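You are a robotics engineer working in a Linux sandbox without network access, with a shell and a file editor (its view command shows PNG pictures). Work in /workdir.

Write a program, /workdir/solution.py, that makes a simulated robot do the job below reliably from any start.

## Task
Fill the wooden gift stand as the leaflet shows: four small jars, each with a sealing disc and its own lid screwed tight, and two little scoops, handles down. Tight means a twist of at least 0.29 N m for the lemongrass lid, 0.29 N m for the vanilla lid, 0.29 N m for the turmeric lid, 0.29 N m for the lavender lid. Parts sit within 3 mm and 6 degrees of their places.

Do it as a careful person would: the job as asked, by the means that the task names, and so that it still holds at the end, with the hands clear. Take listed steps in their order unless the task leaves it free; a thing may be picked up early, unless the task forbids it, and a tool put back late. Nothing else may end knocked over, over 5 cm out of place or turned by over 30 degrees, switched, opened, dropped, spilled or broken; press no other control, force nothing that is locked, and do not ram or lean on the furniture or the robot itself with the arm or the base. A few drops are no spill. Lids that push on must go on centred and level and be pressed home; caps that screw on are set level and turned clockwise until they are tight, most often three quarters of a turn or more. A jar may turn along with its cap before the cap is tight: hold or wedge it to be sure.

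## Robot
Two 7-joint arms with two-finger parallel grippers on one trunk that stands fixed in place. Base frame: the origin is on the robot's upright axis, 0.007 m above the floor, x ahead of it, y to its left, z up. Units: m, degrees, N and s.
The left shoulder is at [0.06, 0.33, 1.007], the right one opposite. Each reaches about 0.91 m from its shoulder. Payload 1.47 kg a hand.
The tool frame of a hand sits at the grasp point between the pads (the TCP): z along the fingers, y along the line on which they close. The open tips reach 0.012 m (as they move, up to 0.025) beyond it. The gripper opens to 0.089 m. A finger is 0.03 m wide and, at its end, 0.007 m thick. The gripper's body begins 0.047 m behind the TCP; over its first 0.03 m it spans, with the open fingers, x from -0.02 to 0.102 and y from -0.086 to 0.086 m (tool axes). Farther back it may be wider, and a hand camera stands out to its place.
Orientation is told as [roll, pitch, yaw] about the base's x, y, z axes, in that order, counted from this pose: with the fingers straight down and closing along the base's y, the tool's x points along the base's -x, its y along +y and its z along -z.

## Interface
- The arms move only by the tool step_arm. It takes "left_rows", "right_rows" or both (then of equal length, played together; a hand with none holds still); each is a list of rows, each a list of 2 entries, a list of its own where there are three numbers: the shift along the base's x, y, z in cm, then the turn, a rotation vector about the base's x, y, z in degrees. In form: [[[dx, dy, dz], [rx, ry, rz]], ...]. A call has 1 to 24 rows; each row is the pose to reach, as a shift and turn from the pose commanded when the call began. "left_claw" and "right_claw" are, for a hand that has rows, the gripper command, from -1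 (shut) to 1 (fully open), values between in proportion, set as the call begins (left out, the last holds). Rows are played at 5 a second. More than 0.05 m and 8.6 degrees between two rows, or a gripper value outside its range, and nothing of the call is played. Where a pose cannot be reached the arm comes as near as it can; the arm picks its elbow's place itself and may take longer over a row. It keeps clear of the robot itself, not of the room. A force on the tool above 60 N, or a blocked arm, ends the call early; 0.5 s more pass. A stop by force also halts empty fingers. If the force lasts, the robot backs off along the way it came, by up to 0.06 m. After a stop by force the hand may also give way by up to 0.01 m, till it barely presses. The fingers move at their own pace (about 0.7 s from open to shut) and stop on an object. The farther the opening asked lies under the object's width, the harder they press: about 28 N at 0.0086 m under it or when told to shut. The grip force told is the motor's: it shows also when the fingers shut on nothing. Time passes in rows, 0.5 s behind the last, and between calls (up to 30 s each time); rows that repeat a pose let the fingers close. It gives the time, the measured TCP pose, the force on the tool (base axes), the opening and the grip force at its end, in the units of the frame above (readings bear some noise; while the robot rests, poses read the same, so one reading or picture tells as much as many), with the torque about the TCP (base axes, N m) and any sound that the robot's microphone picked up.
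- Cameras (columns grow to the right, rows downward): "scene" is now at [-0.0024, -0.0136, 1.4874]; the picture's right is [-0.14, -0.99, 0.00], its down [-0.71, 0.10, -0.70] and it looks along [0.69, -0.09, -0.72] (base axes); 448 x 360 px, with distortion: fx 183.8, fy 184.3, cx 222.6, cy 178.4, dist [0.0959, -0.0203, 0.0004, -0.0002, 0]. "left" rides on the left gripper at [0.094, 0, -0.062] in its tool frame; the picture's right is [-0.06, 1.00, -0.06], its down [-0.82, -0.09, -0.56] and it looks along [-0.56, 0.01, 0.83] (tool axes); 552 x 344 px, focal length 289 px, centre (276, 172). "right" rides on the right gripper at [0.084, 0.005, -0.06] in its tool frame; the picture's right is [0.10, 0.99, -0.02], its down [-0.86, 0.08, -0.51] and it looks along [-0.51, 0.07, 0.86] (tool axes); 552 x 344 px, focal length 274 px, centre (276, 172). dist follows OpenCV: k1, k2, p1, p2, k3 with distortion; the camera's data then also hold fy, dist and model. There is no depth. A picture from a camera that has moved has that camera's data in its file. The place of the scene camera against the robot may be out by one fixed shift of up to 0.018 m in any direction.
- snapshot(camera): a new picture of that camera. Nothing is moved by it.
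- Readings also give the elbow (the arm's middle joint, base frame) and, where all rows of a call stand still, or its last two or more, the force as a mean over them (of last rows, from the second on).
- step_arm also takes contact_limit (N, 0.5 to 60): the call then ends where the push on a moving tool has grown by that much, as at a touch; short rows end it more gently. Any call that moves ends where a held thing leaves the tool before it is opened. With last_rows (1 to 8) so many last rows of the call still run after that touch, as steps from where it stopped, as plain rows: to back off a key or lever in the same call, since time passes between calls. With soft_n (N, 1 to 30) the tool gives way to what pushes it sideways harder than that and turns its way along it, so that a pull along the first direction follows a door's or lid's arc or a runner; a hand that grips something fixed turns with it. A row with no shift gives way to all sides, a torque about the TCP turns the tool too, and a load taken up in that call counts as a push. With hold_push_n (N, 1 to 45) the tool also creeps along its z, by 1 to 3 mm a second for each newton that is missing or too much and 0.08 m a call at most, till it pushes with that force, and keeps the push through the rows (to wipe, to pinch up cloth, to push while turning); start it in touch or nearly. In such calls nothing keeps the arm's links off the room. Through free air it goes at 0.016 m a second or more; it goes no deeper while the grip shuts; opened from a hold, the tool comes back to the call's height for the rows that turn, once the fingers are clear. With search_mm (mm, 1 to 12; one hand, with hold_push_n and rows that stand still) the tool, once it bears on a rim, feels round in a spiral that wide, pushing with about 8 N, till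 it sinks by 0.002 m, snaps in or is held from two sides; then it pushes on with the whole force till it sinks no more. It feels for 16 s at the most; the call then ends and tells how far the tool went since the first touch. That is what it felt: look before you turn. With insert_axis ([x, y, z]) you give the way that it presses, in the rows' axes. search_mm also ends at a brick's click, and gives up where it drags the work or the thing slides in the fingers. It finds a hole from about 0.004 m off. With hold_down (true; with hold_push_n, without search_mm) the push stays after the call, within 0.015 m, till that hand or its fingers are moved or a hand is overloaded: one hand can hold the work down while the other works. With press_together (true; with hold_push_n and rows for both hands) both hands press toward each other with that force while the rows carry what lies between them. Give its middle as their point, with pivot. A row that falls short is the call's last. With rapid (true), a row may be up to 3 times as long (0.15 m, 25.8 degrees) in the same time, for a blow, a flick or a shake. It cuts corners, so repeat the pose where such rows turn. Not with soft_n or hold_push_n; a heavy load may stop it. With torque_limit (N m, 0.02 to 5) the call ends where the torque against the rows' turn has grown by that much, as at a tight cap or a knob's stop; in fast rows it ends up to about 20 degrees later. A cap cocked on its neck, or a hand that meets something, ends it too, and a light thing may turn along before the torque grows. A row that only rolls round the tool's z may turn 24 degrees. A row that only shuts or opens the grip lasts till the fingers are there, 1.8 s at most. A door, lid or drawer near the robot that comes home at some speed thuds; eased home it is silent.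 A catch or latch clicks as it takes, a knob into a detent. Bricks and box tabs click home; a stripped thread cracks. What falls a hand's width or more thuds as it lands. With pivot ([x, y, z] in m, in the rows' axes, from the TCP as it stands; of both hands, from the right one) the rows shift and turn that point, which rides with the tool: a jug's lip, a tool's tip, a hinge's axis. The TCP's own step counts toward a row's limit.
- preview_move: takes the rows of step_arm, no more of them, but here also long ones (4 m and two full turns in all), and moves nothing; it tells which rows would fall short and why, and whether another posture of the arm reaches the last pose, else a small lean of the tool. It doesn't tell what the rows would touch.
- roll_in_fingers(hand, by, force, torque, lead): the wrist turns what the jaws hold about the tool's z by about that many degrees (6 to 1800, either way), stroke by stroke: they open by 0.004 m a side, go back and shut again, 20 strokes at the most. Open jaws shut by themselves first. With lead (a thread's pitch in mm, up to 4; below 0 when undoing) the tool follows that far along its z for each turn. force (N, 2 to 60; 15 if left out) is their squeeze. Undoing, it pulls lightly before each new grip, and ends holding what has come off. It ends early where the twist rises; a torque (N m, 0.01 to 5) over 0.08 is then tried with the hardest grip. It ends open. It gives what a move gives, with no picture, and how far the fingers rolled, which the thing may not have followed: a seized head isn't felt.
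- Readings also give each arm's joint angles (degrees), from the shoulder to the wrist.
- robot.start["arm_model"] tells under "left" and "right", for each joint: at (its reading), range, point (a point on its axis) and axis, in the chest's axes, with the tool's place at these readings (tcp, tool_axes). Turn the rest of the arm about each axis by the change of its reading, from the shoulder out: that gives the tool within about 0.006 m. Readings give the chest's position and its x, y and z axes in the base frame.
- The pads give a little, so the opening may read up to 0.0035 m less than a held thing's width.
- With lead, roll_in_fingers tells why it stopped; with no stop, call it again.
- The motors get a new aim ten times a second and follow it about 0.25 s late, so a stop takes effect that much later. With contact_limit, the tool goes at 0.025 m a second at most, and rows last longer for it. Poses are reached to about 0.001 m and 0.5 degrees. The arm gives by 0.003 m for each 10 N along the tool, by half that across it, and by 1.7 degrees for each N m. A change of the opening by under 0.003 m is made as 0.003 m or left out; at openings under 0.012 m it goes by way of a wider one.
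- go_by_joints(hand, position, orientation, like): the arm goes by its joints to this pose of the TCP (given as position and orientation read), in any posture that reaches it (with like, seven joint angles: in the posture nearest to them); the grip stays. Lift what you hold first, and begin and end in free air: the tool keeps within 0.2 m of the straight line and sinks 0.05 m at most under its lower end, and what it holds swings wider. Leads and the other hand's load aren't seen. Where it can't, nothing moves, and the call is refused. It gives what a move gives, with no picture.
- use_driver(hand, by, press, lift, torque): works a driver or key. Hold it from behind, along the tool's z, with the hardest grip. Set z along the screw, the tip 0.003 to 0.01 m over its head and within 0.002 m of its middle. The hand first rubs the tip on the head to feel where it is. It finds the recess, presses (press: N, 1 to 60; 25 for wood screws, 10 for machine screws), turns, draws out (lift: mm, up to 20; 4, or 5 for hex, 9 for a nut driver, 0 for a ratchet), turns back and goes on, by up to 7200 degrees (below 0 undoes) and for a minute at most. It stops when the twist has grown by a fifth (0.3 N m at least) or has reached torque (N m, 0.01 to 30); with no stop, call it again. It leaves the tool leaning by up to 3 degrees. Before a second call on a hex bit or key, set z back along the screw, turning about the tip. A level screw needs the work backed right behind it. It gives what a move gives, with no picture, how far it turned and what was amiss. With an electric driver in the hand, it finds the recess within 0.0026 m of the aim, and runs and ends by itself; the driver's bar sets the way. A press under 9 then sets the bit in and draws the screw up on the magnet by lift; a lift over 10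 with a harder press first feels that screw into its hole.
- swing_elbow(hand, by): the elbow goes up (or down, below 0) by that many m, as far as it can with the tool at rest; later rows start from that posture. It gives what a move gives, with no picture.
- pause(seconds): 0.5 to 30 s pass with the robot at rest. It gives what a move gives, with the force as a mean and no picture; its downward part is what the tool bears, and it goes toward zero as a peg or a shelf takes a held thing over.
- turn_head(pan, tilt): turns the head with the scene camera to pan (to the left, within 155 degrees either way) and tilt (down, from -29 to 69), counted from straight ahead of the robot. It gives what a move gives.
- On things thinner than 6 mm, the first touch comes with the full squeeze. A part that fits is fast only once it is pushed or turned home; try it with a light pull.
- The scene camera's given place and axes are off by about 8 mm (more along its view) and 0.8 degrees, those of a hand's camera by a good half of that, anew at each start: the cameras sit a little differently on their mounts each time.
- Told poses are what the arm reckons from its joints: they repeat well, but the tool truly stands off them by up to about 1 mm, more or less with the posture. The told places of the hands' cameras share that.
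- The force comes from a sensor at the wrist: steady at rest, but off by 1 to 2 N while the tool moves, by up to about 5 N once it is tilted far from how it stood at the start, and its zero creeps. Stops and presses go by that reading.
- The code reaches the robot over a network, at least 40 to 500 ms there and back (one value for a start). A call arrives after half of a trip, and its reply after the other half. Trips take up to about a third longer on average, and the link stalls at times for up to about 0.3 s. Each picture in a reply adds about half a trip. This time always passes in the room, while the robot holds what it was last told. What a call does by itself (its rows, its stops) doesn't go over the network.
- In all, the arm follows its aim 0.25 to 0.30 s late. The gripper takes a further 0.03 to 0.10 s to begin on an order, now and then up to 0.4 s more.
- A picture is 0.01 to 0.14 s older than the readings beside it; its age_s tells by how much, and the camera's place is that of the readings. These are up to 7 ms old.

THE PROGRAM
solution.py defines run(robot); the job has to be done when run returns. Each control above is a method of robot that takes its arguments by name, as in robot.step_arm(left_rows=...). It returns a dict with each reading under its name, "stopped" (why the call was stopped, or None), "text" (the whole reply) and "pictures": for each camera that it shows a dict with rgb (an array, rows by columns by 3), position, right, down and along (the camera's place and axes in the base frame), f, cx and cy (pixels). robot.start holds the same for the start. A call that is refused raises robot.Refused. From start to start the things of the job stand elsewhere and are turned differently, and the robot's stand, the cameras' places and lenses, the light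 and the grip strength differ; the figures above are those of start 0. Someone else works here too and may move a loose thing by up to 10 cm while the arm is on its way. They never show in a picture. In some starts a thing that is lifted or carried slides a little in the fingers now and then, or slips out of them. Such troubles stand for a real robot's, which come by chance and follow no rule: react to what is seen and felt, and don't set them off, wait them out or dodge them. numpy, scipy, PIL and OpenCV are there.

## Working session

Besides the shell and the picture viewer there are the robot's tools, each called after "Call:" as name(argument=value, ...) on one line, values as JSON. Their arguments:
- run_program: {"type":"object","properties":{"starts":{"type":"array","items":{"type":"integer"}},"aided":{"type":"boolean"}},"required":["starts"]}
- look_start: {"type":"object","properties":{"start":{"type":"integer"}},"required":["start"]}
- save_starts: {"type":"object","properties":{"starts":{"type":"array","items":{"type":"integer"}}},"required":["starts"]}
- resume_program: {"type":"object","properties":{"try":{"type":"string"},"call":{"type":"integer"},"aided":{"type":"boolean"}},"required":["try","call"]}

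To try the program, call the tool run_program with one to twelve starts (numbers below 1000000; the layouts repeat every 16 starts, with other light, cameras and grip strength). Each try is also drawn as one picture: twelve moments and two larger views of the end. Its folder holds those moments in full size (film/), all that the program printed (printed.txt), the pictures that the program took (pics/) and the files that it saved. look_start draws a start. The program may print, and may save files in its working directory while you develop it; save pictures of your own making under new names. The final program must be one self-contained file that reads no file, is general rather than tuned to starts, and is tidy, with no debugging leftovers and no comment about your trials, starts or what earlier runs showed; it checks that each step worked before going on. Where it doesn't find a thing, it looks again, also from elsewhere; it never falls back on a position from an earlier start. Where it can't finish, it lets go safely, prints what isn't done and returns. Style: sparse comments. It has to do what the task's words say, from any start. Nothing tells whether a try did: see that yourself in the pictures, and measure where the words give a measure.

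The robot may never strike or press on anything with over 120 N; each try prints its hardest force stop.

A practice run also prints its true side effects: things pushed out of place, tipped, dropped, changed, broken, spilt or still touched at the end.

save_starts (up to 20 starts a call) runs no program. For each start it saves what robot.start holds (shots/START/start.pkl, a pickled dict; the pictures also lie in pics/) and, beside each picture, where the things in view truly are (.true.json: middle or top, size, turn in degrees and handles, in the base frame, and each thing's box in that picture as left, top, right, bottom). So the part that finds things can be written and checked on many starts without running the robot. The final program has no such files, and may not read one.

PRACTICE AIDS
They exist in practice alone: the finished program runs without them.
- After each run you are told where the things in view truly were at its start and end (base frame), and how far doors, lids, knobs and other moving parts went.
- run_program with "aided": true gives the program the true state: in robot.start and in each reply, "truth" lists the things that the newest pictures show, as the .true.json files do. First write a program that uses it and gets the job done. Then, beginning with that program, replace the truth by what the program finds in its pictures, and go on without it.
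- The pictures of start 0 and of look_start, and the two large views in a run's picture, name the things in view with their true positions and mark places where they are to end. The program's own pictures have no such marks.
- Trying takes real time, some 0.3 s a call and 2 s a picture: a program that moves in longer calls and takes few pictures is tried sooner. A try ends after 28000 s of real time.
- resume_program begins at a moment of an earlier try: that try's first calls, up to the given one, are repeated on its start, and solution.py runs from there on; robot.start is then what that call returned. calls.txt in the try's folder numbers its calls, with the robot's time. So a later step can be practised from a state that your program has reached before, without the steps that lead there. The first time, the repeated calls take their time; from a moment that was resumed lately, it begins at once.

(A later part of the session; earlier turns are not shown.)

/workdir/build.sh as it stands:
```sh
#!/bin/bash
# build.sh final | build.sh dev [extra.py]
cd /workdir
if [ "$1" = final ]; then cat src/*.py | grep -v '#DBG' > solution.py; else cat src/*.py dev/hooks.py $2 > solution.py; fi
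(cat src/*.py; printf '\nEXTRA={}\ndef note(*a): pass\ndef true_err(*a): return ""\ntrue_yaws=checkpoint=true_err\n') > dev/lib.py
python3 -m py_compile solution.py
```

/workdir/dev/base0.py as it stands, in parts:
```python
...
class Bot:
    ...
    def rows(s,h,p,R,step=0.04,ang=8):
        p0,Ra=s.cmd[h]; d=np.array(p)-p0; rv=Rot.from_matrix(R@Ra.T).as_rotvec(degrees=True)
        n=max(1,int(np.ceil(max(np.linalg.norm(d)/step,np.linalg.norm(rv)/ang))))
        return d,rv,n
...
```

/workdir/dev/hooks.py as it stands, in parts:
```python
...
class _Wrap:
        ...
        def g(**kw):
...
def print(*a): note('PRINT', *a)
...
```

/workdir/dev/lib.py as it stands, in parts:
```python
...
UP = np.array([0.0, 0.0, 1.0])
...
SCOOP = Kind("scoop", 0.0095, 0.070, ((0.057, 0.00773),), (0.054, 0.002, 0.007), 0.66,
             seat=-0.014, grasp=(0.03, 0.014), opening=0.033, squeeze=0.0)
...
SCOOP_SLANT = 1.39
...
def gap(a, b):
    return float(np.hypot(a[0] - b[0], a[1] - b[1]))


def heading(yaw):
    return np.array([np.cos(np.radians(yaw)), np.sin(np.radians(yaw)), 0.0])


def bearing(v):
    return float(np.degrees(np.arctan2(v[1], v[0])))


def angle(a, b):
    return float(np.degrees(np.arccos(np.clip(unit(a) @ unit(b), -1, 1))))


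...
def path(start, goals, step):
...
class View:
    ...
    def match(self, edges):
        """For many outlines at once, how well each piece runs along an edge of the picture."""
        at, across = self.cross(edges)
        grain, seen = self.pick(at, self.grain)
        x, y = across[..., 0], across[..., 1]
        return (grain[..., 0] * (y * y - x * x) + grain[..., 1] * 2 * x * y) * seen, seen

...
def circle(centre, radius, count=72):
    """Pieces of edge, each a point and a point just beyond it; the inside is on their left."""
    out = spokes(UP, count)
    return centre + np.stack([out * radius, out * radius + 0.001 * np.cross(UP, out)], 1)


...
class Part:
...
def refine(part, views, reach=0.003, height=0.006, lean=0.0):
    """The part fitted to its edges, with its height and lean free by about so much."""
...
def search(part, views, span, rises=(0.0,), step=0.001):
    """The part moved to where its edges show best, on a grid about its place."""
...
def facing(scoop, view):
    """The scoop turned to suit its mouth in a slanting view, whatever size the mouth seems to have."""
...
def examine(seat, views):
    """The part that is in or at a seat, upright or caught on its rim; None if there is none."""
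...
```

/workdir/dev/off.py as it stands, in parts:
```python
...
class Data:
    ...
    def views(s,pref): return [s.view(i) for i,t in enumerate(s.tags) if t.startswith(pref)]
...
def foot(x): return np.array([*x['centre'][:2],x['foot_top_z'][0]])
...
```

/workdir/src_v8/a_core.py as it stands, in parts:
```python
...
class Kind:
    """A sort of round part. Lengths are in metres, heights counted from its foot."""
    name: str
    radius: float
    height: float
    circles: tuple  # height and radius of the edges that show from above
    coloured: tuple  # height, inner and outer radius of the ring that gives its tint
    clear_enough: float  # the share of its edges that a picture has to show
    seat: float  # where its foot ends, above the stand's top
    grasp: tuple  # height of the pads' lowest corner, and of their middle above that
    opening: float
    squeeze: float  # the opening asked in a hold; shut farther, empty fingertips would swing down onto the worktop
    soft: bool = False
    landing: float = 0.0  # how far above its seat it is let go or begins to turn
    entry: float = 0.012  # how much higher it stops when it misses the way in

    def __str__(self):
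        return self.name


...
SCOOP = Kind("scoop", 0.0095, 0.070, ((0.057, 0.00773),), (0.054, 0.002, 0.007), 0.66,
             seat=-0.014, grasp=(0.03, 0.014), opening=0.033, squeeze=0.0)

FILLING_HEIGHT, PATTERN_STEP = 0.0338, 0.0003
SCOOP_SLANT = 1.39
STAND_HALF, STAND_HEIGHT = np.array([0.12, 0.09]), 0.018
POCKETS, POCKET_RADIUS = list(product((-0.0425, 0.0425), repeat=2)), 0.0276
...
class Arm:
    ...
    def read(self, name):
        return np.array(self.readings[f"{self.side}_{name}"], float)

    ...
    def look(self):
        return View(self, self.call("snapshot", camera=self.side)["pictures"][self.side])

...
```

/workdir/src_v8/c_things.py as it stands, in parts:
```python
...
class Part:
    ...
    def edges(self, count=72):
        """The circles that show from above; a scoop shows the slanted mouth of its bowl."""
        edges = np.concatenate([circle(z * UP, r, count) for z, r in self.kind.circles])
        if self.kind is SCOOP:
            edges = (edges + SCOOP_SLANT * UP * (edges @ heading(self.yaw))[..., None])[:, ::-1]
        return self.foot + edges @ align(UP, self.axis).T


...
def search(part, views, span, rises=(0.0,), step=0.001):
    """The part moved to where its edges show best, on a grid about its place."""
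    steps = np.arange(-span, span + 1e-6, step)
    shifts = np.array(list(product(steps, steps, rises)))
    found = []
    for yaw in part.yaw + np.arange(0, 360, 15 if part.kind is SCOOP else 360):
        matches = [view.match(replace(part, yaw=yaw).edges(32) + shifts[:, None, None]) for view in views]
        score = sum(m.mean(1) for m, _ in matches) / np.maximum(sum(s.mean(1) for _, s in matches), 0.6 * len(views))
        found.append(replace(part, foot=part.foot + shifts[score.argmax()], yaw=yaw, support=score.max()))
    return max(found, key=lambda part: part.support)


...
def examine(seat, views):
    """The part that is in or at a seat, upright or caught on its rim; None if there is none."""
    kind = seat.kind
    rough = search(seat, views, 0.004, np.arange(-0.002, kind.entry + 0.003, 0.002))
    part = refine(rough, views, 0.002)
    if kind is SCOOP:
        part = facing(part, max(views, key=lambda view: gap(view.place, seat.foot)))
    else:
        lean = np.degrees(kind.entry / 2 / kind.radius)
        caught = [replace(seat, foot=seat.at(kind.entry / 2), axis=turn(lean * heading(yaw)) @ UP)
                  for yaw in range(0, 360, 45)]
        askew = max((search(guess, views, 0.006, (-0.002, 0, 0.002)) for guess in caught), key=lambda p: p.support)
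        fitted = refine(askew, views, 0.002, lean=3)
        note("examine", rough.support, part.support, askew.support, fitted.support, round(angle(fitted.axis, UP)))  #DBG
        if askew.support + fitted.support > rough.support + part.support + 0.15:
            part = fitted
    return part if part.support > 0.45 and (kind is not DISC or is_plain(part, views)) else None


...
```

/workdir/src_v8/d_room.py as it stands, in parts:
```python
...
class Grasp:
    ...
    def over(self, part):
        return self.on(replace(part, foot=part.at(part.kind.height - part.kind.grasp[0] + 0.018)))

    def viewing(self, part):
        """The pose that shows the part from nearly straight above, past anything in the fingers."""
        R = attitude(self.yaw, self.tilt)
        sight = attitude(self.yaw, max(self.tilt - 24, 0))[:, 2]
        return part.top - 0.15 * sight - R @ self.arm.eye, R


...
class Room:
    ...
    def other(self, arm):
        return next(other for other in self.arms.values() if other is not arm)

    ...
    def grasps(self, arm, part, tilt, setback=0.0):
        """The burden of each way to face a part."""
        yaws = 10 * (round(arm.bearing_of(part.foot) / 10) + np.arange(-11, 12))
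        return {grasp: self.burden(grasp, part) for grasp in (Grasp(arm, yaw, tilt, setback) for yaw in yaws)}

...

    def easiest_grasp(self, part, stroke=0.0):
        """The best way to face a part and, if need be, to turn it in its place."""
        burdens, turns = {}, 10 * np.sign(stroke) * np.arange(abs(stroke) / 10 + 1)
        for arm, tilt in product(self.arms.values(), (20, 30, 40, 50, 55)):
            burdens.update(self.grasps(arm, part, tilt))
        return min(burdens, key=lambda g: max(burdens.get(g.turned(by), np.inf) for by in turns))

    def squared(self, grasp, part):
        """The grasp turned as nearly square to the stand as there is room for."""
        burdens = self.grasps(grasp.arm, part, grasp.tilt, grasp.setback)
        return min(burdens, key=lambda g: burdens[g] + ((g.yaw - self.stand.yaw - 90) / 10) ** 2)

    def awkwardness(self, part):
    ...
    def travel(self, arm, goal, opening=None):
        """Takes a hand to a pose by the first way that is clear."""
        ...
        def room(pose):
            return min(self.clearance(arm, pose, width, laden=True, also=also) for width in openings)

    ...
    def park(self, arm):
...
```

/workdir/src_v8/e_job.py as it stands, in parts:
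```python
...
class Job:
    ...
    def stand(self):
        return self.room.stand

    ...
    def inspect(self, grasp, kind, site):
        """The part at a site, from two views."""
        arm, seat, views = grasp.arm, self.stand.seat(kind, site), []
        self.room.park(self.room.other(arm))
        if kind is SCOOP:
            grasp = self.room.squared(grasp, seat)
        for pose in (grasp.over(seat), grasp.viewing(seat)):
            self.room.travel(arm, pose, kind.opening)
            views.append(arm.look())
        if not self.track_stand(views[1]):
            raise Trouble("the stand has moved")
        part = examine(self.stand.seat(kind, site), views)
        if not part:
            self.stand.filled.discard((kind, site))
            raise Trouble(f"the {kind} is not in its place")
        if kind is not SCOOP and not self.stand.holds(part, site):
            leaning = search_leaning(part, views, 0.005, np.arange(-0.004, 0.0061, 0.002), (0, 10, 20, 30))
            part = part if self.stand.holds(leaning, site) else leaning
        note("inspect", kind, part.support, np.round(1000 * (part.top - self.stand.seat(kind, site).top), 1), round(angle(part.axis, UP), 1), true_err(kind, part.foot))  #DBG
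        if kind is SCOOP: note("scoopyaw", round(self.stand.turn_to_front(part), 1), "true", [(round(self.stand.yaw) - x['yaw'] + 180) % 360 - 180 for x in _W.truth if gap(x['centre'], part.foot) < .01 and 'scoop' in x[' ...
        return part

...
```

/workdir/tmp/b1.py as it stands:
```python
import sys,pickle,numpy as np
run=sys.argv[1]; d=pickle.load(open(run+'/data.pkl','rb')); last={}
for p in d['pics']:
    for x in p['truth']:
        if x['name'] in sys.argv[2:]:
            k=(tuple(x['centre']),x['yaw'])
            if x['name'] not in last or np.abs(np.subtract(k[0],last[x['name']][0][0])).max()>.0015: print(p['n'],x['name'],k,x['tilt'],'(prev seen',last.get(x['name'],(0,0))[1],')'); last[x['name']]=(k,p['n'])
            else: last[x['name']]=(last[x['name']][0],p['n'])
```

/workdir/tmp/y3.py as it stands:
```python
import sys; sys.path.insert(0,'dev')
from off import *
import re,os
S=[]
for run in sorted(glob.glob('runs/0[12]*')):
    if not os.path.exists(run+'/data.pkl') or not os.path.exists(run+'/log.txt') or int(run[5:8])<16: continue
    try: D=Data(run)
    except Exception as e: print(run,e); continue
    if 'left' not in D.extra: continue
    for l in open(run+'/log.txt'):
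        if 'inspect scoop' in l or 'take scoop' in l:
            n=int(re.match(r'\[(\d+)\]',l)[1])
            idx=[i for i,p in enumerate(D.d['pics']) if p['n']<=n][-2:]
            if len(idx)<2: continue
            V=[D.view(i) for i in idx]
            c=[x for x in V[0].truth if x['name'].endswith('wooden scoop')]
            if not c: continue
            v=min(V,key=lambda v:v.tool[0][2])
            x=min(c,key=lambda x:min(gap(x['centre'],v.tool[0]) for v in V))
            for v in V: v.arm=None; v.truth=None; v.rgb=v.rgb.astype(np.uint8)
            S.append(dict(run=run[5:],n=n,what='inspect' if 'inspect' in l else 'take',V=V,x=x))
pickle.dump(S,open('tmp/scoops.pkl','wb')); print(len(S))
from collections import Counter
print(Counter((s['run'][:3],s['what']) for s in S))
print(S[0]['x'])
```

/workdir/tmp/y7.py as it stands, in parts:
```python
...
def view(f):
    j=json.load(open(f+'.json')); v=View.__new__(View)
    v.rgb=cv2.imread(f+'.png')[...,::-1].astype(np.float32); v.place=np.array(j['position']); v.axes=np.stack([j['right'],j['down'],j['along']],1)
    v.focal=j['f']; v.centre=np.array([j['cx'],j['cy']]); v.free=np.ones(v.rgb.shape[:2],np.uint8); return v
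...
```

View /workdir/tmp/sc3020.png

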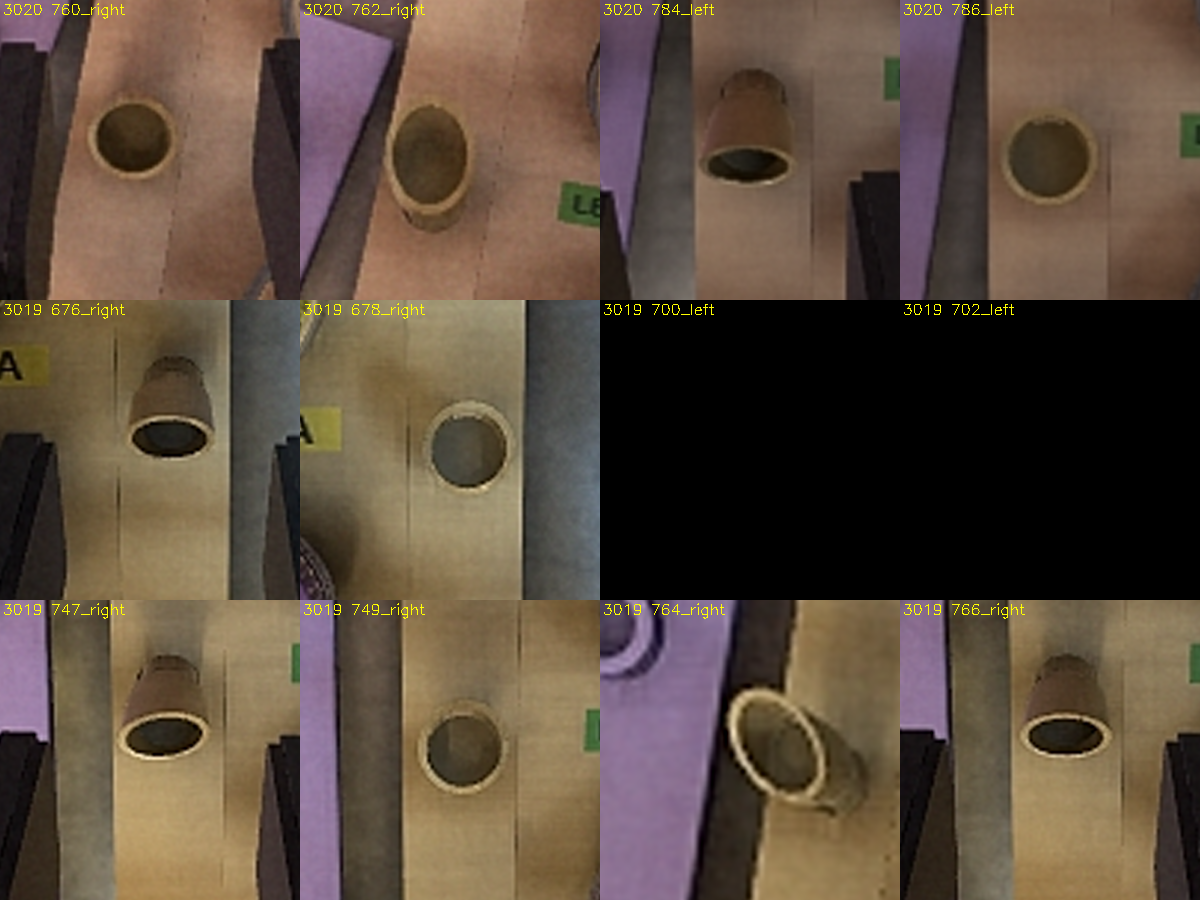

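```bash
cd /workdir && sed -i "s#runs/0\[12\]\*#runs/0[123]*#" tmp/y3.py && python3 tmp/y3.py | head -1 && cat > tmp/y9.py <<'E'
import sys; sys.path.insert(0,'dev')
from off import *
S=[s for s in pickle.load(open('tmp/scoops.pkl','rb')) if s['x']['tilt']<=1]
def mouth(p,r,n=72):
    e=circle(.057*UP,r,n); return p.foot+(e+SCOOP_SLANT*UP*(e@heading(p.yaw))[...,None])[:,::-1]
def search2(part,views,span,rises,yaws,step=.001,ro=.0095):
    steps=np.arange(-span,span+1e-6,step); shifts=np.array(list(product(steps,steps,rises))); found=[]
    for yaw in part.yaw+yaws:
        q=replace(part,yaw=yaw); e=np.r_[mouth(q,.00773,32),mouth(q,ro,32)]
        score=sum(v.match(e+shifts[:,None,None])[0].mean(1) for v in views)/2
        found.append(replace(q,foot=part.foot+shifts[score.argmax()],support=score.max()))
    return max(found,key=lambda p:p.support)
R=np.arange(-0.002,0.015,0.002)
def fin(p,V): return facing(p,max(V,key=lambda v:gap(v.place,p.foot)))
def a0(seat,V): return examine(seat,V)
def a1(seat,V): return fin(refine(search2(seat,V,.004,R,np.arange(0,360,15)),V,.002),V)
def a2(seat,V): return fin(refine(search2(seat,V,.004,R,np.arange(0,360,15)),V,.0012),V)
def a3(seat,V):
    p=search(seat,V,.004,R); return fin(refine(p,V,.0012),V)
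def a4(seat,V):
    c=[refine(search(seat,V,.004,(z,)),V,.0012,height=0.0) for z in (0,.014)]
    return fin(max(c,key=lambda p:p.support),V)
def a5(seat,V):
    p=search2(seat,V,.004,R,np.arange(0,360,15)); p=search2(p,V,.001,np.arange(-.002,.0021,.001),np.arange(-12,13,4),.0005)
    return fin(refine(p,V,.0008),V)
def a6(seat,V):
    p=search2(seat,V,.004,R,np.arange(0,360,15)); p=search2(p,V,.001,np.arange(-.002,.0021,.001),np.arange(-12,13,4),.0005)
    return p
fs=[globals()[n] for n in sys.argv[1:]]; rows={f:[] for f in fs}; rng=np.random.default_rng(0)
for s in S:
    V=s['V']; x=s['x']
    for v in V: v.rgb=v.rgb.astype(np.float32)
    m=foot(x)+[0,0,.057]; v=max(V,key=lambda v:angle(v.place-m,UP)); ty=x['yaw']+90; rel=(bearing(v.place-m)-ty+180)%360-180
    seat=Part(SCOOP,foot(x)+rng.uniform(-.0005,.0005,3))
    for f in fs:
        p=f(seat,V); rows[f].append((rel,(p.yaw-ty+180)%360-180,1000*gap(p.foot,foot(x)),1000*(p.foot-foot(x))[2],p.support))
    s['V']=None
for f in fs:
    A=np.array(rows[f]); out=f.__name__
    for k in (abs(A[:,0])<60,abs(A[:,0])>=60):
        e=abs(A[k,1]); out+=f' | n{k.sum()} med {np.median(e):.1f} >3:{(e>3).sum()} >6:{(e>6).sum()} max {e.max():.1f} xy {np.percentile(A[k,2],[95,100]).round(1)} z {np.percentile(A[k,3],[0,50,95,100]).round(1)} sup {A[k,4].min():.2f}'
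    print(out)
E
(timeout 560 python3 tmp/y9.py a0 a1 a2 a3 & timeout 560 python3 tmp/y9.py a4 a5 a6; wait)
```

```text
304
a4 | n137 med 0.5 >3:0 >6:0 max 2.1 xy [1.4 2.1] z [-0.5  0.   0.4  0.5] sup 0.74 | n167 med 0.8 >3:16 >6:5 max 25.5 xy [1.5 1.7] z [-0.5  0.   0.5  0.5] sup 0.51
a5 | n137 med 0.5 >3:0 >6:0 max 2.3 xy [1.4 2.2] z [-1.7  0.   1.1  2.5] sup 0.74 | n167 med 0.8 >3:13 >6:3 max 19.9 xy [1.5 1.8] z [-5.4  0.3  1.3  2.6] sup 0.65
a6 | n137 med 3.0 >3:60 >6:15 max 14.0 xy [1.6 2.3] z [-3.7 -0.7  0.8  2.2] sup 0.67 | n167 med 3.0 >3:70 >6:37 max 34.0 xy [1.6 1.9] z [-4.3 -0.3  1.   3. ] sup 0.68
a0 | n137 med 0.5 >3:0 >6:0 max 2.4 xy [1.4 2.2] z [-1.7 -0.   1.   2.5] sup 0.74 | n167 med 1.0 >3:28 >6:23 max 34.4 xy [1.5 1.9] z [-5.5  0.4  3.4  8.8] sup 0.56
a1 | n137 med 0.5 >3:0 >6:0 max 2.4 xy [1.4 2.2] z [-1.6 -0.   1.1  2.5] sup 0.74 | n167 med 0.8 >3:17 >6:7 max 20.3 xy [1.5 1.8] z [-5.5  0.3  1.5  4.9] sup 0.65
a2 | n137 med 0.5 >3:0 >6:0 max 2.4 xy [1.4 2.2] z [-1.7 -0.   1.1  2.5] sup 0.74 | n167 med 0.8 >3:14 >6:4 max 19.8 xy [1.5 1.8] z [-5.4  0.3  1.3  2.5] sup 0.65
a3 | n137 med 0.5 >3:0 >6:0 max 2.4 xy [1.4 2.2] z [-1.7 -0.   1.   2.5] sup 0.74 | n167 med 0.8 >3:17 >6:12 max 23.8 xy [1.5 1.8] z [-5.4  0.3  2.6  6.8] sup 0.65
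```

```bash
cd /workdir && python3 - <<'E'
def sub(p,old,new):
    s=open(p).read(); assert s.count(old)==1,(old,s.count(old)); open(p,'w').write(s.replace(old,new))
A,C,D,J=['/workdir/src/'+n for n in ('a_core.py','c_things.py','d_room.py','e_job.py')]
sub(A,'''misses the way in

''','''misses the way in
    slant: float = 0.0  # the slope of its circles

''')
sub(A,'''opening=0.033, squeeze=0.0)
''','''opening=0.033, squeeze=0.0, slant=1.39)
SCOOP_RIM = replace(SCOOP, circles=(*SCOOP.circles, (0.057, SCOOP.radius)))
''')
sub(A,'''SCOOP_SLANT = 1.39
''','')
sub(C,'''        if self.kind is SCOOP:
            edges = (edges + SCOOP_SLANT * UP''','''        if self.kind.slant:
            edges = (edges + self.kind.slant * UP''')
sub(C,'''    kind = seat.kind
    rough = search(seat, views, 0.004, np.arange(-0.002, kind.entry + 0.003, 0.002))
    part = refine(rough, views, 0.002)
    if kind is SCOOP:
        part = facing(part, max(views, key=lambda view: gap(view.place, seat.foot)))
    else:
''','''    kind, rises = seat.kind, np.arange(-0.002, seat.kind.entry + 0.003, 0.002)
    if kind is SCOOP:
        rough = search(replace(seat, kind=SCOOP_RIM), views, 0.004, rises)
        slanting = max(views, key=lambda view: gap(view.place, seat.foot))
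        part = facing(refine(replace(rough, kind=kind), views, 0.0012), slanting)
    else:
        rough = search(seat, views, 0.004, rises)
        part = refine(rough, views, 0.002)
''')
sub(D,'''    def easiest_grasp(self, part, stroke=0.0):
        """The best way to face a part and, if need be, to turn it in its place."""
        burdens, turns = {}, 10 * np.sign(stroke) * np.arange(abs(stroke) / 10 + 1)
        for arm, tilt in product(self.arms.values(), (20, 30, 40, 50, 55)):
            burdens.update(self.grasps(arm, part, tilt))
''','''    def all_grasps(self, part):
        return {grasp: burden for arm, tilt in product(self.arms.values(), (20, 30, 40, 50, 55))
                for grasp, burden in self.grasps(arm, part, tilt).items()}

    def easiest_grasp(self, part, stroke=0.0):
        """The best way to face a part and, if need be, to turn it in its place."""
        burdens, turns = self.all_grasps(part), 10 * np.sign(stroke) * np.arange(abs(stroke) / 10 + 1)
''')
sub(D,'''    def squared(self, grasp, part):
        """The grasp turned as nearly square to the stand as there is room for."""
        burdens = self.grasps(grasp.arm, part, grasp.tilt, grasp.setback)
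        return min(burdens, key=lambda g: burdens[g] + ((g.yaw - self.stand.yaw - 90) / 10) ** 2)
''','''    def squarest_grasp(self, part):
        """A way to face a part from above, as nearly square to the stand as there is room for."""
        burdens = self.all_grasps(part)
        return min(burdens, key=lambda g: burdens[g] + ((g.yaw - self.stand.yaw - 90) / 10) ** 2 + g.tilt / 5)
''')
sub(J,'''        arm, seat, views = grasp.arm, self.stand.seat(kind, site), []
        self.room.park(self.room.other(arm))
        if kind is SCOOP:
            grasp = self.room.squared(grasp, seat)
        for pose in (grasp.over(seat), grasp.viewing(seat)):
            self.room.travel(arm, pose, kind.opening)
            views.append(arm.look())
''','''        seat, views = self.stand.seat(kind, site), []
        if kind is SCOOP:
            grasp = self.room.squarest_grasp(seat)
        self.room.park(self.room.other(grasp.arm))
        for pose in (grasp.over(seat), grasp.viewing(seat)):
            self.room.travel(grasp.arm, pose, kind.opening)
            views.append(grasp.arm.look())
''')
E
grep -n SCOOP_SLANT src/*.py; ./build.sh dev && sed -i 's/SCOOP_SLANT/1.39/' tmp/y9.py && timeout 500 python3 tmp/y9.py a0
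```

```text
Traceback (most recent call last):
  File "/workdir/tmp/y9.py", line 36, in <module>
    p=f(seat,V); rows[f].append((rel,(p.yaw-ty+180)%360-180,1000*gap(p.foot,foot(x)),1000*(p.foot-foot(x))[2],p.support))
                                      ^^^^^
AttributeError: 'NoneType' object has no attribute 'yaw'
```

Call:
run_program(starts=[3019,3020,3017], aided=true)

```text
start 3019: the program ran to its end; ended at 1335 s after 663 calls; force stops 0; side effects: none; picture: runs/034_start3019/film.png
truly, at the start (base frame, m): gift stand middle [0.594, -0.083, 0.913], turned -99.0 degrees; small lemongrass jar middle [0.643, 0.117, 0.935], turned -146.0 degrees; sealing disc middle [0.546, -0.309, 0.916], turned -175.0 degrees; small vanilla jar middle [0.689, 0.206, 0.935], turned -171.0 degrees; sealing disc middle [0.552, -0.382, 0.916], turned -175.0 degrees; small turmeric jar middle [0.56, 0.164, 0.935], turned 51.0 degrees; sealing disc middle [0.559, -0.454, 0.916], turned -175.0 degrees; small lavender jar middle [0.617, 0.217, 0.935], turned -57.0 degrees; sealing disc middle [0.565, -0.527, 0.916], turned -175.0 degrees; little wooden scoop middle [0.534, 0.083, 0.947], turned -5.0 degrees; little wooden scoop middle [0.589, 0.108, 0.947], turned 141.0 degrees; lemongrass lid middle [0.635, -0.448, 0.918], turned 23.0 degrees; vanilla lid middle [0.622, -0.303, 0.918], turned -108.0 degrees; turmeric lid middle [0.629, -0.375, 0.918], turned -48.0 degrees; lavender lid middle [0.636, -0.531, 0.918], turned 3.0 degrees; jar leaflet middle [0.664, 0.507, 1.036], turned -95.0 degrees
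truly, at the end (base frame, m): gift stand middle [0.597, -0.082, 0.913], turned -99.0 degrees; small lemongrass jar middle [0.646, -0.048, 0.933], turned 121.0 degrees; small vanilla jar middle [0.631, -0.132, 0.933], turned 58.0 degrees; small turmeric jar middle [0.562, -0.033, 0.933], turned -29.0 degrees; small lavender jar middle [0.547, -0.117, 0.933], turned -167.0 degrees; little wooden scoop middle [0.579, -0.186, 0.943], turned -15.0 degrees; little wooden scoop middle [0.614, 0.021, 0.943], turned 93.0 degrees; lemongrass lid middle [0.646, -0.048, 0.953], turned 27.0 degrees; vanilla lid middle [0.631, -0.132, 0.953], turned -126.0 degrees; turmeric lid middle [0.562, -0.033, 0.953], turned -3.0 degrees; lavender lid middle [0.547, -0.117, 0.953], turned 19.0 degrees; lid board middle [0.594, -0.415, 0.908], turned -85.0 degrees; jar leaflet middle [0.664, 0.507, 1.036], turned -95.0 degrees
truly, parts that move: tare key slides from 0 (shut) to 2 (open) mm: -0 at the start, -0 to -0 on the way, -0 at the end; power key slides from 0 (shut) to 2 (open) mm: -0 at the start, -0 to -0 on the way, -0 at the end

start 3020: the program ran to its end; ended at 1894 s after 936 calls; force stops 0; side effects: none; picture: runs/034_start3020/film.png
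truly, at the start (base frame, m): gift stand middle [0.687, 0.054, 0.903], turned -92.0 degrees; small lemongrass jar middle [0.737, 0.284, 0.925], turned -27.0 degrees; sealing disc middle [0.663, -0.134, 0.907], turned 171.0 degrees; small vanilla jar middle [0.598, 0.394, 0.922], turned 104.0 degrees; sealing disc middle [0.652, -0.206, 0.907], turned 171.0 degrees; small turmeric jar middle [0.731, 0.369, 0.925], turned 8.0 degrees; sealing disc middle [0.64, -0.279, 0.907], turned 171.0 degrees; small lavender jar middle [0.615, 0.3, 0.925], turned 115.0 degrees; sealing disc middle [0.629, -0.351, 0.907], turned 171.0 degrees; little wooden scoop middle [0.624, 0.241, 0.937], turned 70.0 degrees; little wooden scoop middle [0.674, 0.336, 0.937], turned 137.0 degrees; lemongrass lid middle [0.696, -0.366, 0.909], turned -115.0 degrees; vanilla lid middle [0.729, -0.285, 0.909], turned 142.0 degrees; turmeric lid middle [0.751, -0.146, 0.909], turned 14.0 degrees; lavender lid middle [0.716, -0.216, 0.909], turned -42.0 degrees; jar leaflet middle [0.701, 0.666, 1.027], turned -91.0 degrees
truly, at the end (base frame, m): gift stand middle [0.692, 0.064, 0.903], turned -93.0 degrees; small lemongrass jar middle [0.736, 0.104, 0.923], turned -69.0 degrees; small vanilla jar middle [0.733, 0.019, 0.923], turned -2.0 degrees; small turmeric jar middle [0.652, 0.108, 0.923], turned -95.0 degrees; small lavender jar middle [0.647, 0.023, 0.923], turned 61.0 degrees; little wooden scoop middle [0.686, -0.04, 0.933], turned 9.0 degrees; little wooden scoop middle [0.697, 0.169, 0.933], turned 74.0 degrees; lemongrass lid middle [0.736, 0.104, 0.944], turned -159.0 degrees; vanilla lid middle [0.733, 0.019, 0.944], turned 151.0 degrees; turmeric lid middle [0.652, 0.108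, 0.944], turned -16.0 degrees; lavender lid middle [0.647, 0.023, 0.944], turned -102.0 degrees
truly, parts that move: power key slides from 0 (shut) to 2 (open) mm: -0 at the start, -0 to -0 on the way, -0 at the end

start 3017: the program ran to its end; ended at 1228 s after 661 calls; force stops 0; side effects: none; picture: runs/034_start3017/film.png
truly, at the start (base frame, m): gift stand middle [0.511, 0.03, 0.905], turned -87.0 degrees; small lemongrass jar middle [0.503, 0.256, 0.927], turned -101.0 degrees; sealing disc middle [0.49, -0.15, 0.909], turned -178.0 degrees; small vanilla jar middle [0.491, 0.351, 0.927], turned -106.0 degrees; sealing disc middle [0.493, -0.224, 0.909], turned -178.0 degrees; small turmeric jar middle [0.57, 0.277, 0.927], turned 18.0 degrees; sealing disc middle [0.495, -0.299, 0.909], turned -178.0 degrees; small lavender jar middle [0.583, 0.343, 0.927], turned 134.0 degrees; sealing disc middle [0.498, -0.373, 0.909], turned -178.0 degrees; little wooden scoop middle [0.459, 0.191, 0.939], turned -93.0 degrees; little wooden scoop middle [0.583, 0.185, 0.939], turned -100.0 degrees; lemongrass lid middle [0.58, -0.208, 0.911], turned 62.0 degrees; vanilla lid middle [0.582, -0.305, 0.911], turned -84.0 degrees; turmeric lid middle [0.616, -0.403, 0.907], turned -116.0 degrees; lavender lid middle [0.557, -0.142, 0.911], turned -70.0 degrees; lid board middle [0.532, -0.26, 0.9], turned -88.0 degrees
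truly, at the end (base frame, m): gift stand middle [0.514, 0.031, 0.905], turned -87.0 degrees; small lemongrass jar middle [0.554, 0.075, 0.925], turned -140.0 degrees; small vanilla jar middle [0.558, -0.01, 0.925], turned 140.0 degrees; small turmeric jar middle [0.469, 0.07, 0.925], turned -104.0 degrees; small lavender jar middle [0.473, -0.015, 0.925], turned 13.0 degrees; little wooden scoop middle [0.508, 0.135, 0.935], turned -86.0 degrees; little wooden scoop middle [0.519, -0.074, 0.935], turned -87.0 degrees; lemongrass lid middle [0.554, 0.075, 0.946], turned 98.0 degrees; vanilla lid middle [0.558, -0.01, 0.946], turned -91.0 degrees; turmeric lid middle [0.469, 0.07, 0.945], turned -73.0 degrees; lavender lid middle [0.473, -0.015, 0.946], turned -86.0 degrees; jar leaflet middle [0.522, 0.631, 1.029], turned -88.0 degrees; jar board middle [0.528, 0.284, 0.904], turned -88.0 degrees; lid board middle [0.532, -0.26, 0.9], turned -88.0 degrees
truly, parts that move: power key slides from 0 (shut) to 2 (open) mm: -0 at the start, -0 to -0 on the way, -0 at the end; tare key slides from 0 (shut) to 2 (open) mm: -0 at the start, -0 to -0 on the way, -0 at the end
```

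```bash
cd /workdir && grep -hE 'PRINT|scoopyaw' runs/034_*/log.txt | cut -c1-110; python3 - <<'E'
def sub(p,old,new):
    s=open(p).read(); assert s.count(old)==1,(old,s.count(old)); open(p,'w').write(s.replace(old,new))
sub('/workdir/src/c_things.py','15 if part.kind is SCOOP else 360','15 if part.kind.slant else 360')
E
./build.sh final && timeout 500 python3 tmp/y9.py a0; python3 tmp/b1.py runs/034_start3020 'gift stand'; grep -E 'plan lid|stroke' runs/034_start3020/log.txt | cut -c1-130
```

```text
[606] scoopyaw 32.8000 true [33.0] grasp right -3 20
[621] scoopyaw 0.0000 true [0.0] grasp right -3 20
[644] scoopyaw 16.0000 true [15.0] grasp left -3 20
[660] scoopyaw -0.4000 true [-1.0] grasp left -3 20
[661] PRINT The stand is filled.
[607] scoopyaw -1.0000 true [-84.0] grasp right -1 20
[631] scoopyaw 3.2000 true [140.0] grasp right -1 20
[646] scoopyaw -30.8000 true [137.0] grasp right -1 20
[661] scoopyaw 2.1000 true [168.0] grasp right -1 20
[663] PRINT The stand is filled.
[624] scoopyaw -18.9000 true [-143.0] grasp right 3 20
[639] scoopyaw 8.7000 true [-124.0] grasp right 3 20
[655] scoopyaw -14.7000 true [-133.0] grasp right 3 20
[674] PRINT right scoop: the scoop does not go home
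[691] scoopyaw -9.9000 true [-133.0] grasp right 3 20
[706] scoopyaw -13.9000 true [-123.0] grasp right 3 20
[721] scoopyaw -7.5000 true [-109.0] grasp right 3 20
[732] PRINT right scoop: the scoop does not go home
[766] scoopyaw -6.3000 true [160.0] grasp left 3 20
[781] scoopyaw 2.7000 true [166.0] grasp left 3 20
[796] scoopyaw -14.8000 true [163.0] grasp left 3 20
[807] PRINT left scoop: the scoop does not go home
[815] scoopyaw -10.8000 true [178.0] grasp left 3 20
[830] scoopyaw 7.5000 true [-171.0] grasp left 3 20
[846] scoopyaw 11.1000 true [-179.0] grasp left 3 20
[857] PRINT left scoop: the scoop does not go home
[864] scoopyaw 1.1000 true [-102.0] grasp right 3 20
[869] scoopyaw 4.1000 true [170.0] grasp left 3 20
[884] scoopyaw -8.0000 true [165.0] grasp left 3 20
[899] scoopyaw -22.3000 true [173.0] grasp left 3 20
[911] PRINT left scoop: the scoop does not go home
[920] scoopyaw 2.8000 true [-165.0] grasp left 3 20
[935] scoopyaw 1.2000 true [-167.0] grasp left 3 20
[936] PRINT The stand is filled.
a0 | n137 med 0.5 >3:0 >6:0 max 2.4 xy [1.4 2.2] z [-1.7 -0.   1.1  2.5] sup 0.74 | n167 med 0.8 >3:14 >6:4 max 19.8 xy [1.5 1.8] z [-5.4  0.3  1.3  2.5] sup 0.65
6 gift stand ((0.687, 0.054, 0.903), -92.0) 0 (prev seen 0 )
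289 gift stand ((0.688, 0.056, 0.903), -92.0) 0 (prev seen 261 )
343 gift stand ((0.69, 0.058, 0.903), -92.0) 0 (prev seen 305 )
388 gift stand ((0.693, 0.06, 0.903), -93.0) 0 (prev seen 360 )
437 gift stand ((0.694, 0.063, 0.903), -93.0) 0 (prev seen 405 )
598 gift stand ((0.692, 0.062, 0.903), -93.0) 0 (prev seen 591 )
882 gift stand ((0.692, 0.064, 0.903), -93.0) 0 (prev seen 874 )
[247] plan lid turmeric right 20 30 70 0.0000 1.1000 clear 18.5000
[264] stroke 330 [ 0.6 -0.4  7.1] 0.0204 ERR [-0.1  1.6  0.8] t0 turm jar-49 lid-26
[269] stroke 240 [ 0.  -0.4 11.9] 0.0106 ERR [-2.1  0.6  0.8] t0 turm jar-51 lid-116
[274] stroke 150 [-0.8 -1.3 13.3] 0.0214 ERR [-2.1  0.6  0.9] t0 turm jar-51 lid154
[279] stroke 60 [-0.8  0.3 14.2] 0.0011 ERR [-3.1  0.6  1. ] t0 turm jar-51 lid64
[284] stroke 0 [ 0.6  0.8 16.4] 0.0688 ERR [-2.1  0.6  0.3] t0 turm jar-93 lid4
[291] plan lid lemongrass right 35 30 60 0.0000 8.1000 clear 20.6000
[308] stroke 350 [ 1.4 -0.4  6.5] 0.0125 ERR [ 0.1  0.6 -1. ] t0 lemo jar-21 lid-144
[313] stroke 290 [ 0.5 -0.7 13.5] 0.0014 ERR [-1.9  0.6 -0.6] t0 lemo jar-23 lid154
[318] stroke 230 [ 1.2 -1.7 14.3] 0.0127 ERR [-1.9 -0.4 -0.3] t0 lemo jar-23 lid94
[323] stroke 170 [-0.4 -1.9 14.3] 0.0033 ERR [-2.9 -0.4  0.1] t0 lemo jar-23 lid34
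[328] stroke 110 [-0.1 -1.5 14.2] 0.0439 ERR [-1.9 -1.4 -0.5] t1 lemo jar-25 lid-25
[333] stroke 50 [ 1.1 -0.8 15.1] 0.0003 ERR [-3.9 -1.4 -0.1] t0 lemo jar-26 lid-86
[338] stroke 0 [ 0.7 -0.9 15.1] 0.0911 ERR [-1.9 -0.4 -0.7] t0 lemo jar-66 lid-135
[345] plan lid lavender right 20 60 70 0.0000 2.1000 clear 12.0000
[363] stroke 320 [ 0.3 -0.3  8. ] 0.0201 ERR [-1.4  0.9 -0.2] t0 lave jar109 lid-122
[368] stroke 230 [ 0.  -1.4 13.4] 0.0099 ERR [-2.4  0.9 -0.1] t0 lave jar108 lid148
[373] stroke 140 [ 0.2 -0.2 14.9] 0.0197 ERR [-3.4  0.9 -0. ] t0 lave jar108 lid58
[378] stroke 50 [-0.1 -0.7 14.5] 0.0203 ERR [-3.4  0.9  0. ] t0 lave jar107 lid-32
[383] stroke 0 [ 0.6  0.4 14.3] 0.0590 ERR [-3.4  0.9 -0.5] t1 lave jar64 lid-82
[390] plan lid vanilla right 30 -20 60 0.0000 2.7000 clear 19.4000
[412] stroke 330 [ 0.3 -2.1  6.8] 0.0228 ERR [-0.3  2.4  1.2] t0 vani jar42 lid142
[417] stroke 240 [ 0.5 -0.3 11.8] 0.0297 ERR [-2.3  1.4  1.2] t0 vani jar41 lid51
[422] stroke 150 [-0.2 -1.4 14.5] 0.0212 ERR [-3.3  0.4  1.3] t0 vani jar40 lid-39
[427] stroke 60 [-0.3 -1.3 13.7] 0.0211 ERR [-3.3  0.4  1.3] t0 vani jar40 lid-129
[432] stroke 0 [ 1.6  0.2 14.7] 0.0576 ERR [-3.3  1.4  0.7] t1 vani jar0 lid171
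```

```bash
cd /workdir && ./build.sh final && cp solution.py tmp/solution_035.py && rm -rf src_v9 && cp -r src src_v9 && awk 'length>120{print FILENAME": "FNR": "length}' solution.py; grep -cE 'DBG|note\(|true_err|EXTRA|open\(|pickle|truth|checkpoint' solution.py; diff tmp/solution_033.py solution.py
```

```text
0
35a36
>     slant: float = 0.0  # the slope of its circles
50c51,52
<              seat=-0.014, grasp=(0.03, 0.014), opening=0.033, squeeze=0.0)
---
>              seat=-0.014, grasp=(0.03, 0.014), opening=0.033, squeeze=0.0, slant=1.39)
> SCOOP_RIM = replace(SCOOP, circles=(*SCOOP.circles, (0.057, SCOOP.radius)))
53d54
< SCOOP_SLANT = 1.39
611,612c612,613
<         if self.kind is SCOOP:
<             edges = (edges + SCOOP_SLANT * UP * (edges @ heading(self.yaw))[..., None])[:, ::-1]
---
>         if self.kind.slant:
>             edges = (edges + self.kind.slant * UP * (edges @ heading(self.yaw))[..., None])[:, ::-1]
638c639
<     for yaw in part.yaw + np.arange(0, 360, 15 if part.kind is SCOOP else 360):
---
>     for yaw in part.yaw + np.arange(0, 360, 15 if part.kind.slant else 360):
744,746c745
<     kind = seat.kind
<     rough = search(seat, views, 0.004, np.arange(-0.002, kind.entry + 0.003, 0.002))
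<     part = refine(rough, views, 0.002)
---
>     kind, rises = seat.kind, np.arange(-0.002, seat.kind.entry + 0.003, 0.002)
748c747,749
<         part = facing(part, max(views, key=lambda view: gap(view.place, seat.foot)))
---
>         rough = search(replace(seat, kind=SCOOP_RIM), views, 0.004, rises)
>         slanting = max(views, key=lambda view: gap(view.place, seat.foot))
>         part = facing(refine(replace(rough, kind=kind), views, 0.0012), slanting)
749a751,752
>         rough = search(seat, views, 0.004, rises)
>         part = refine(rough, views, 0.002)
1157a1161,1164
>     def all_grasps(self, part):
>         return {grasp: burden for arm, tilt in product(self.arms.values(), (20, 30, 40, 50, 55))
>                 for grasp, burden in self.grasps(arm, part, tilt).items()}
> 
1160,1162c1167
<         burdens, turns = {}, 10 * np.sign(stroke) * np.arange(abs(stroke) / 10 + 1)
<         for arm, tilt in product(self.arms.values(), (20, 30, 40, 50, 55)):
<             burdens.update(self.grasps(arm, part, tilt))
---
>         burdens, turns = self.all_grasps(part), 10 * np.sign(stroke) * np.arange(abs(stroke) / 10 + 1)
1165,1168c1170,1173
<     def squared(self, grasp, part):
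<         """The grasp turned as nearly square to the stand as there is room for."""
<         burdens = self.grasps(grasp.arm, part, grasp.tilt, grasp.setback)
<         return min(burdens, key=lambda g: burdens[g] + ((g.yaw - self.stand.yaw - 90) / 10) ** 2)
---
>     def squarest_grasp(self, part):
>         """A way to face a part from above, as nearly square to the stand as there is room for."""
>         burdens = self.all_grasps(part)
>         return min(burdens, key=lambda g: burdens[g] + ((g.yaw - self.stand.yaw - 90) / 10) ** 2 + g.tilt / 5)
1628,1629c1633
<         arm, seat, views = grasp.arm, self.stand.seat(kind, site), []
<         self.room.park(self.room.other(arm))
---
>         seat, views = self.stand.seat(kind, site), []
1631c1635,1636
<             grasp = self.room.squared(grasp, seat)
---
>             grasp = self.room.squarest_grasp(seat)
>         self.room.park(self.room.other(grasp.arm))
1633,1634c1638,1639
<             self.room.travel(arm, pose, kind.opening)
<             views.append(arm.look())
---
>             self.room.travel(grasp.arm, pose, kind.opening)
>             views.append(grasp.arm.look())
```

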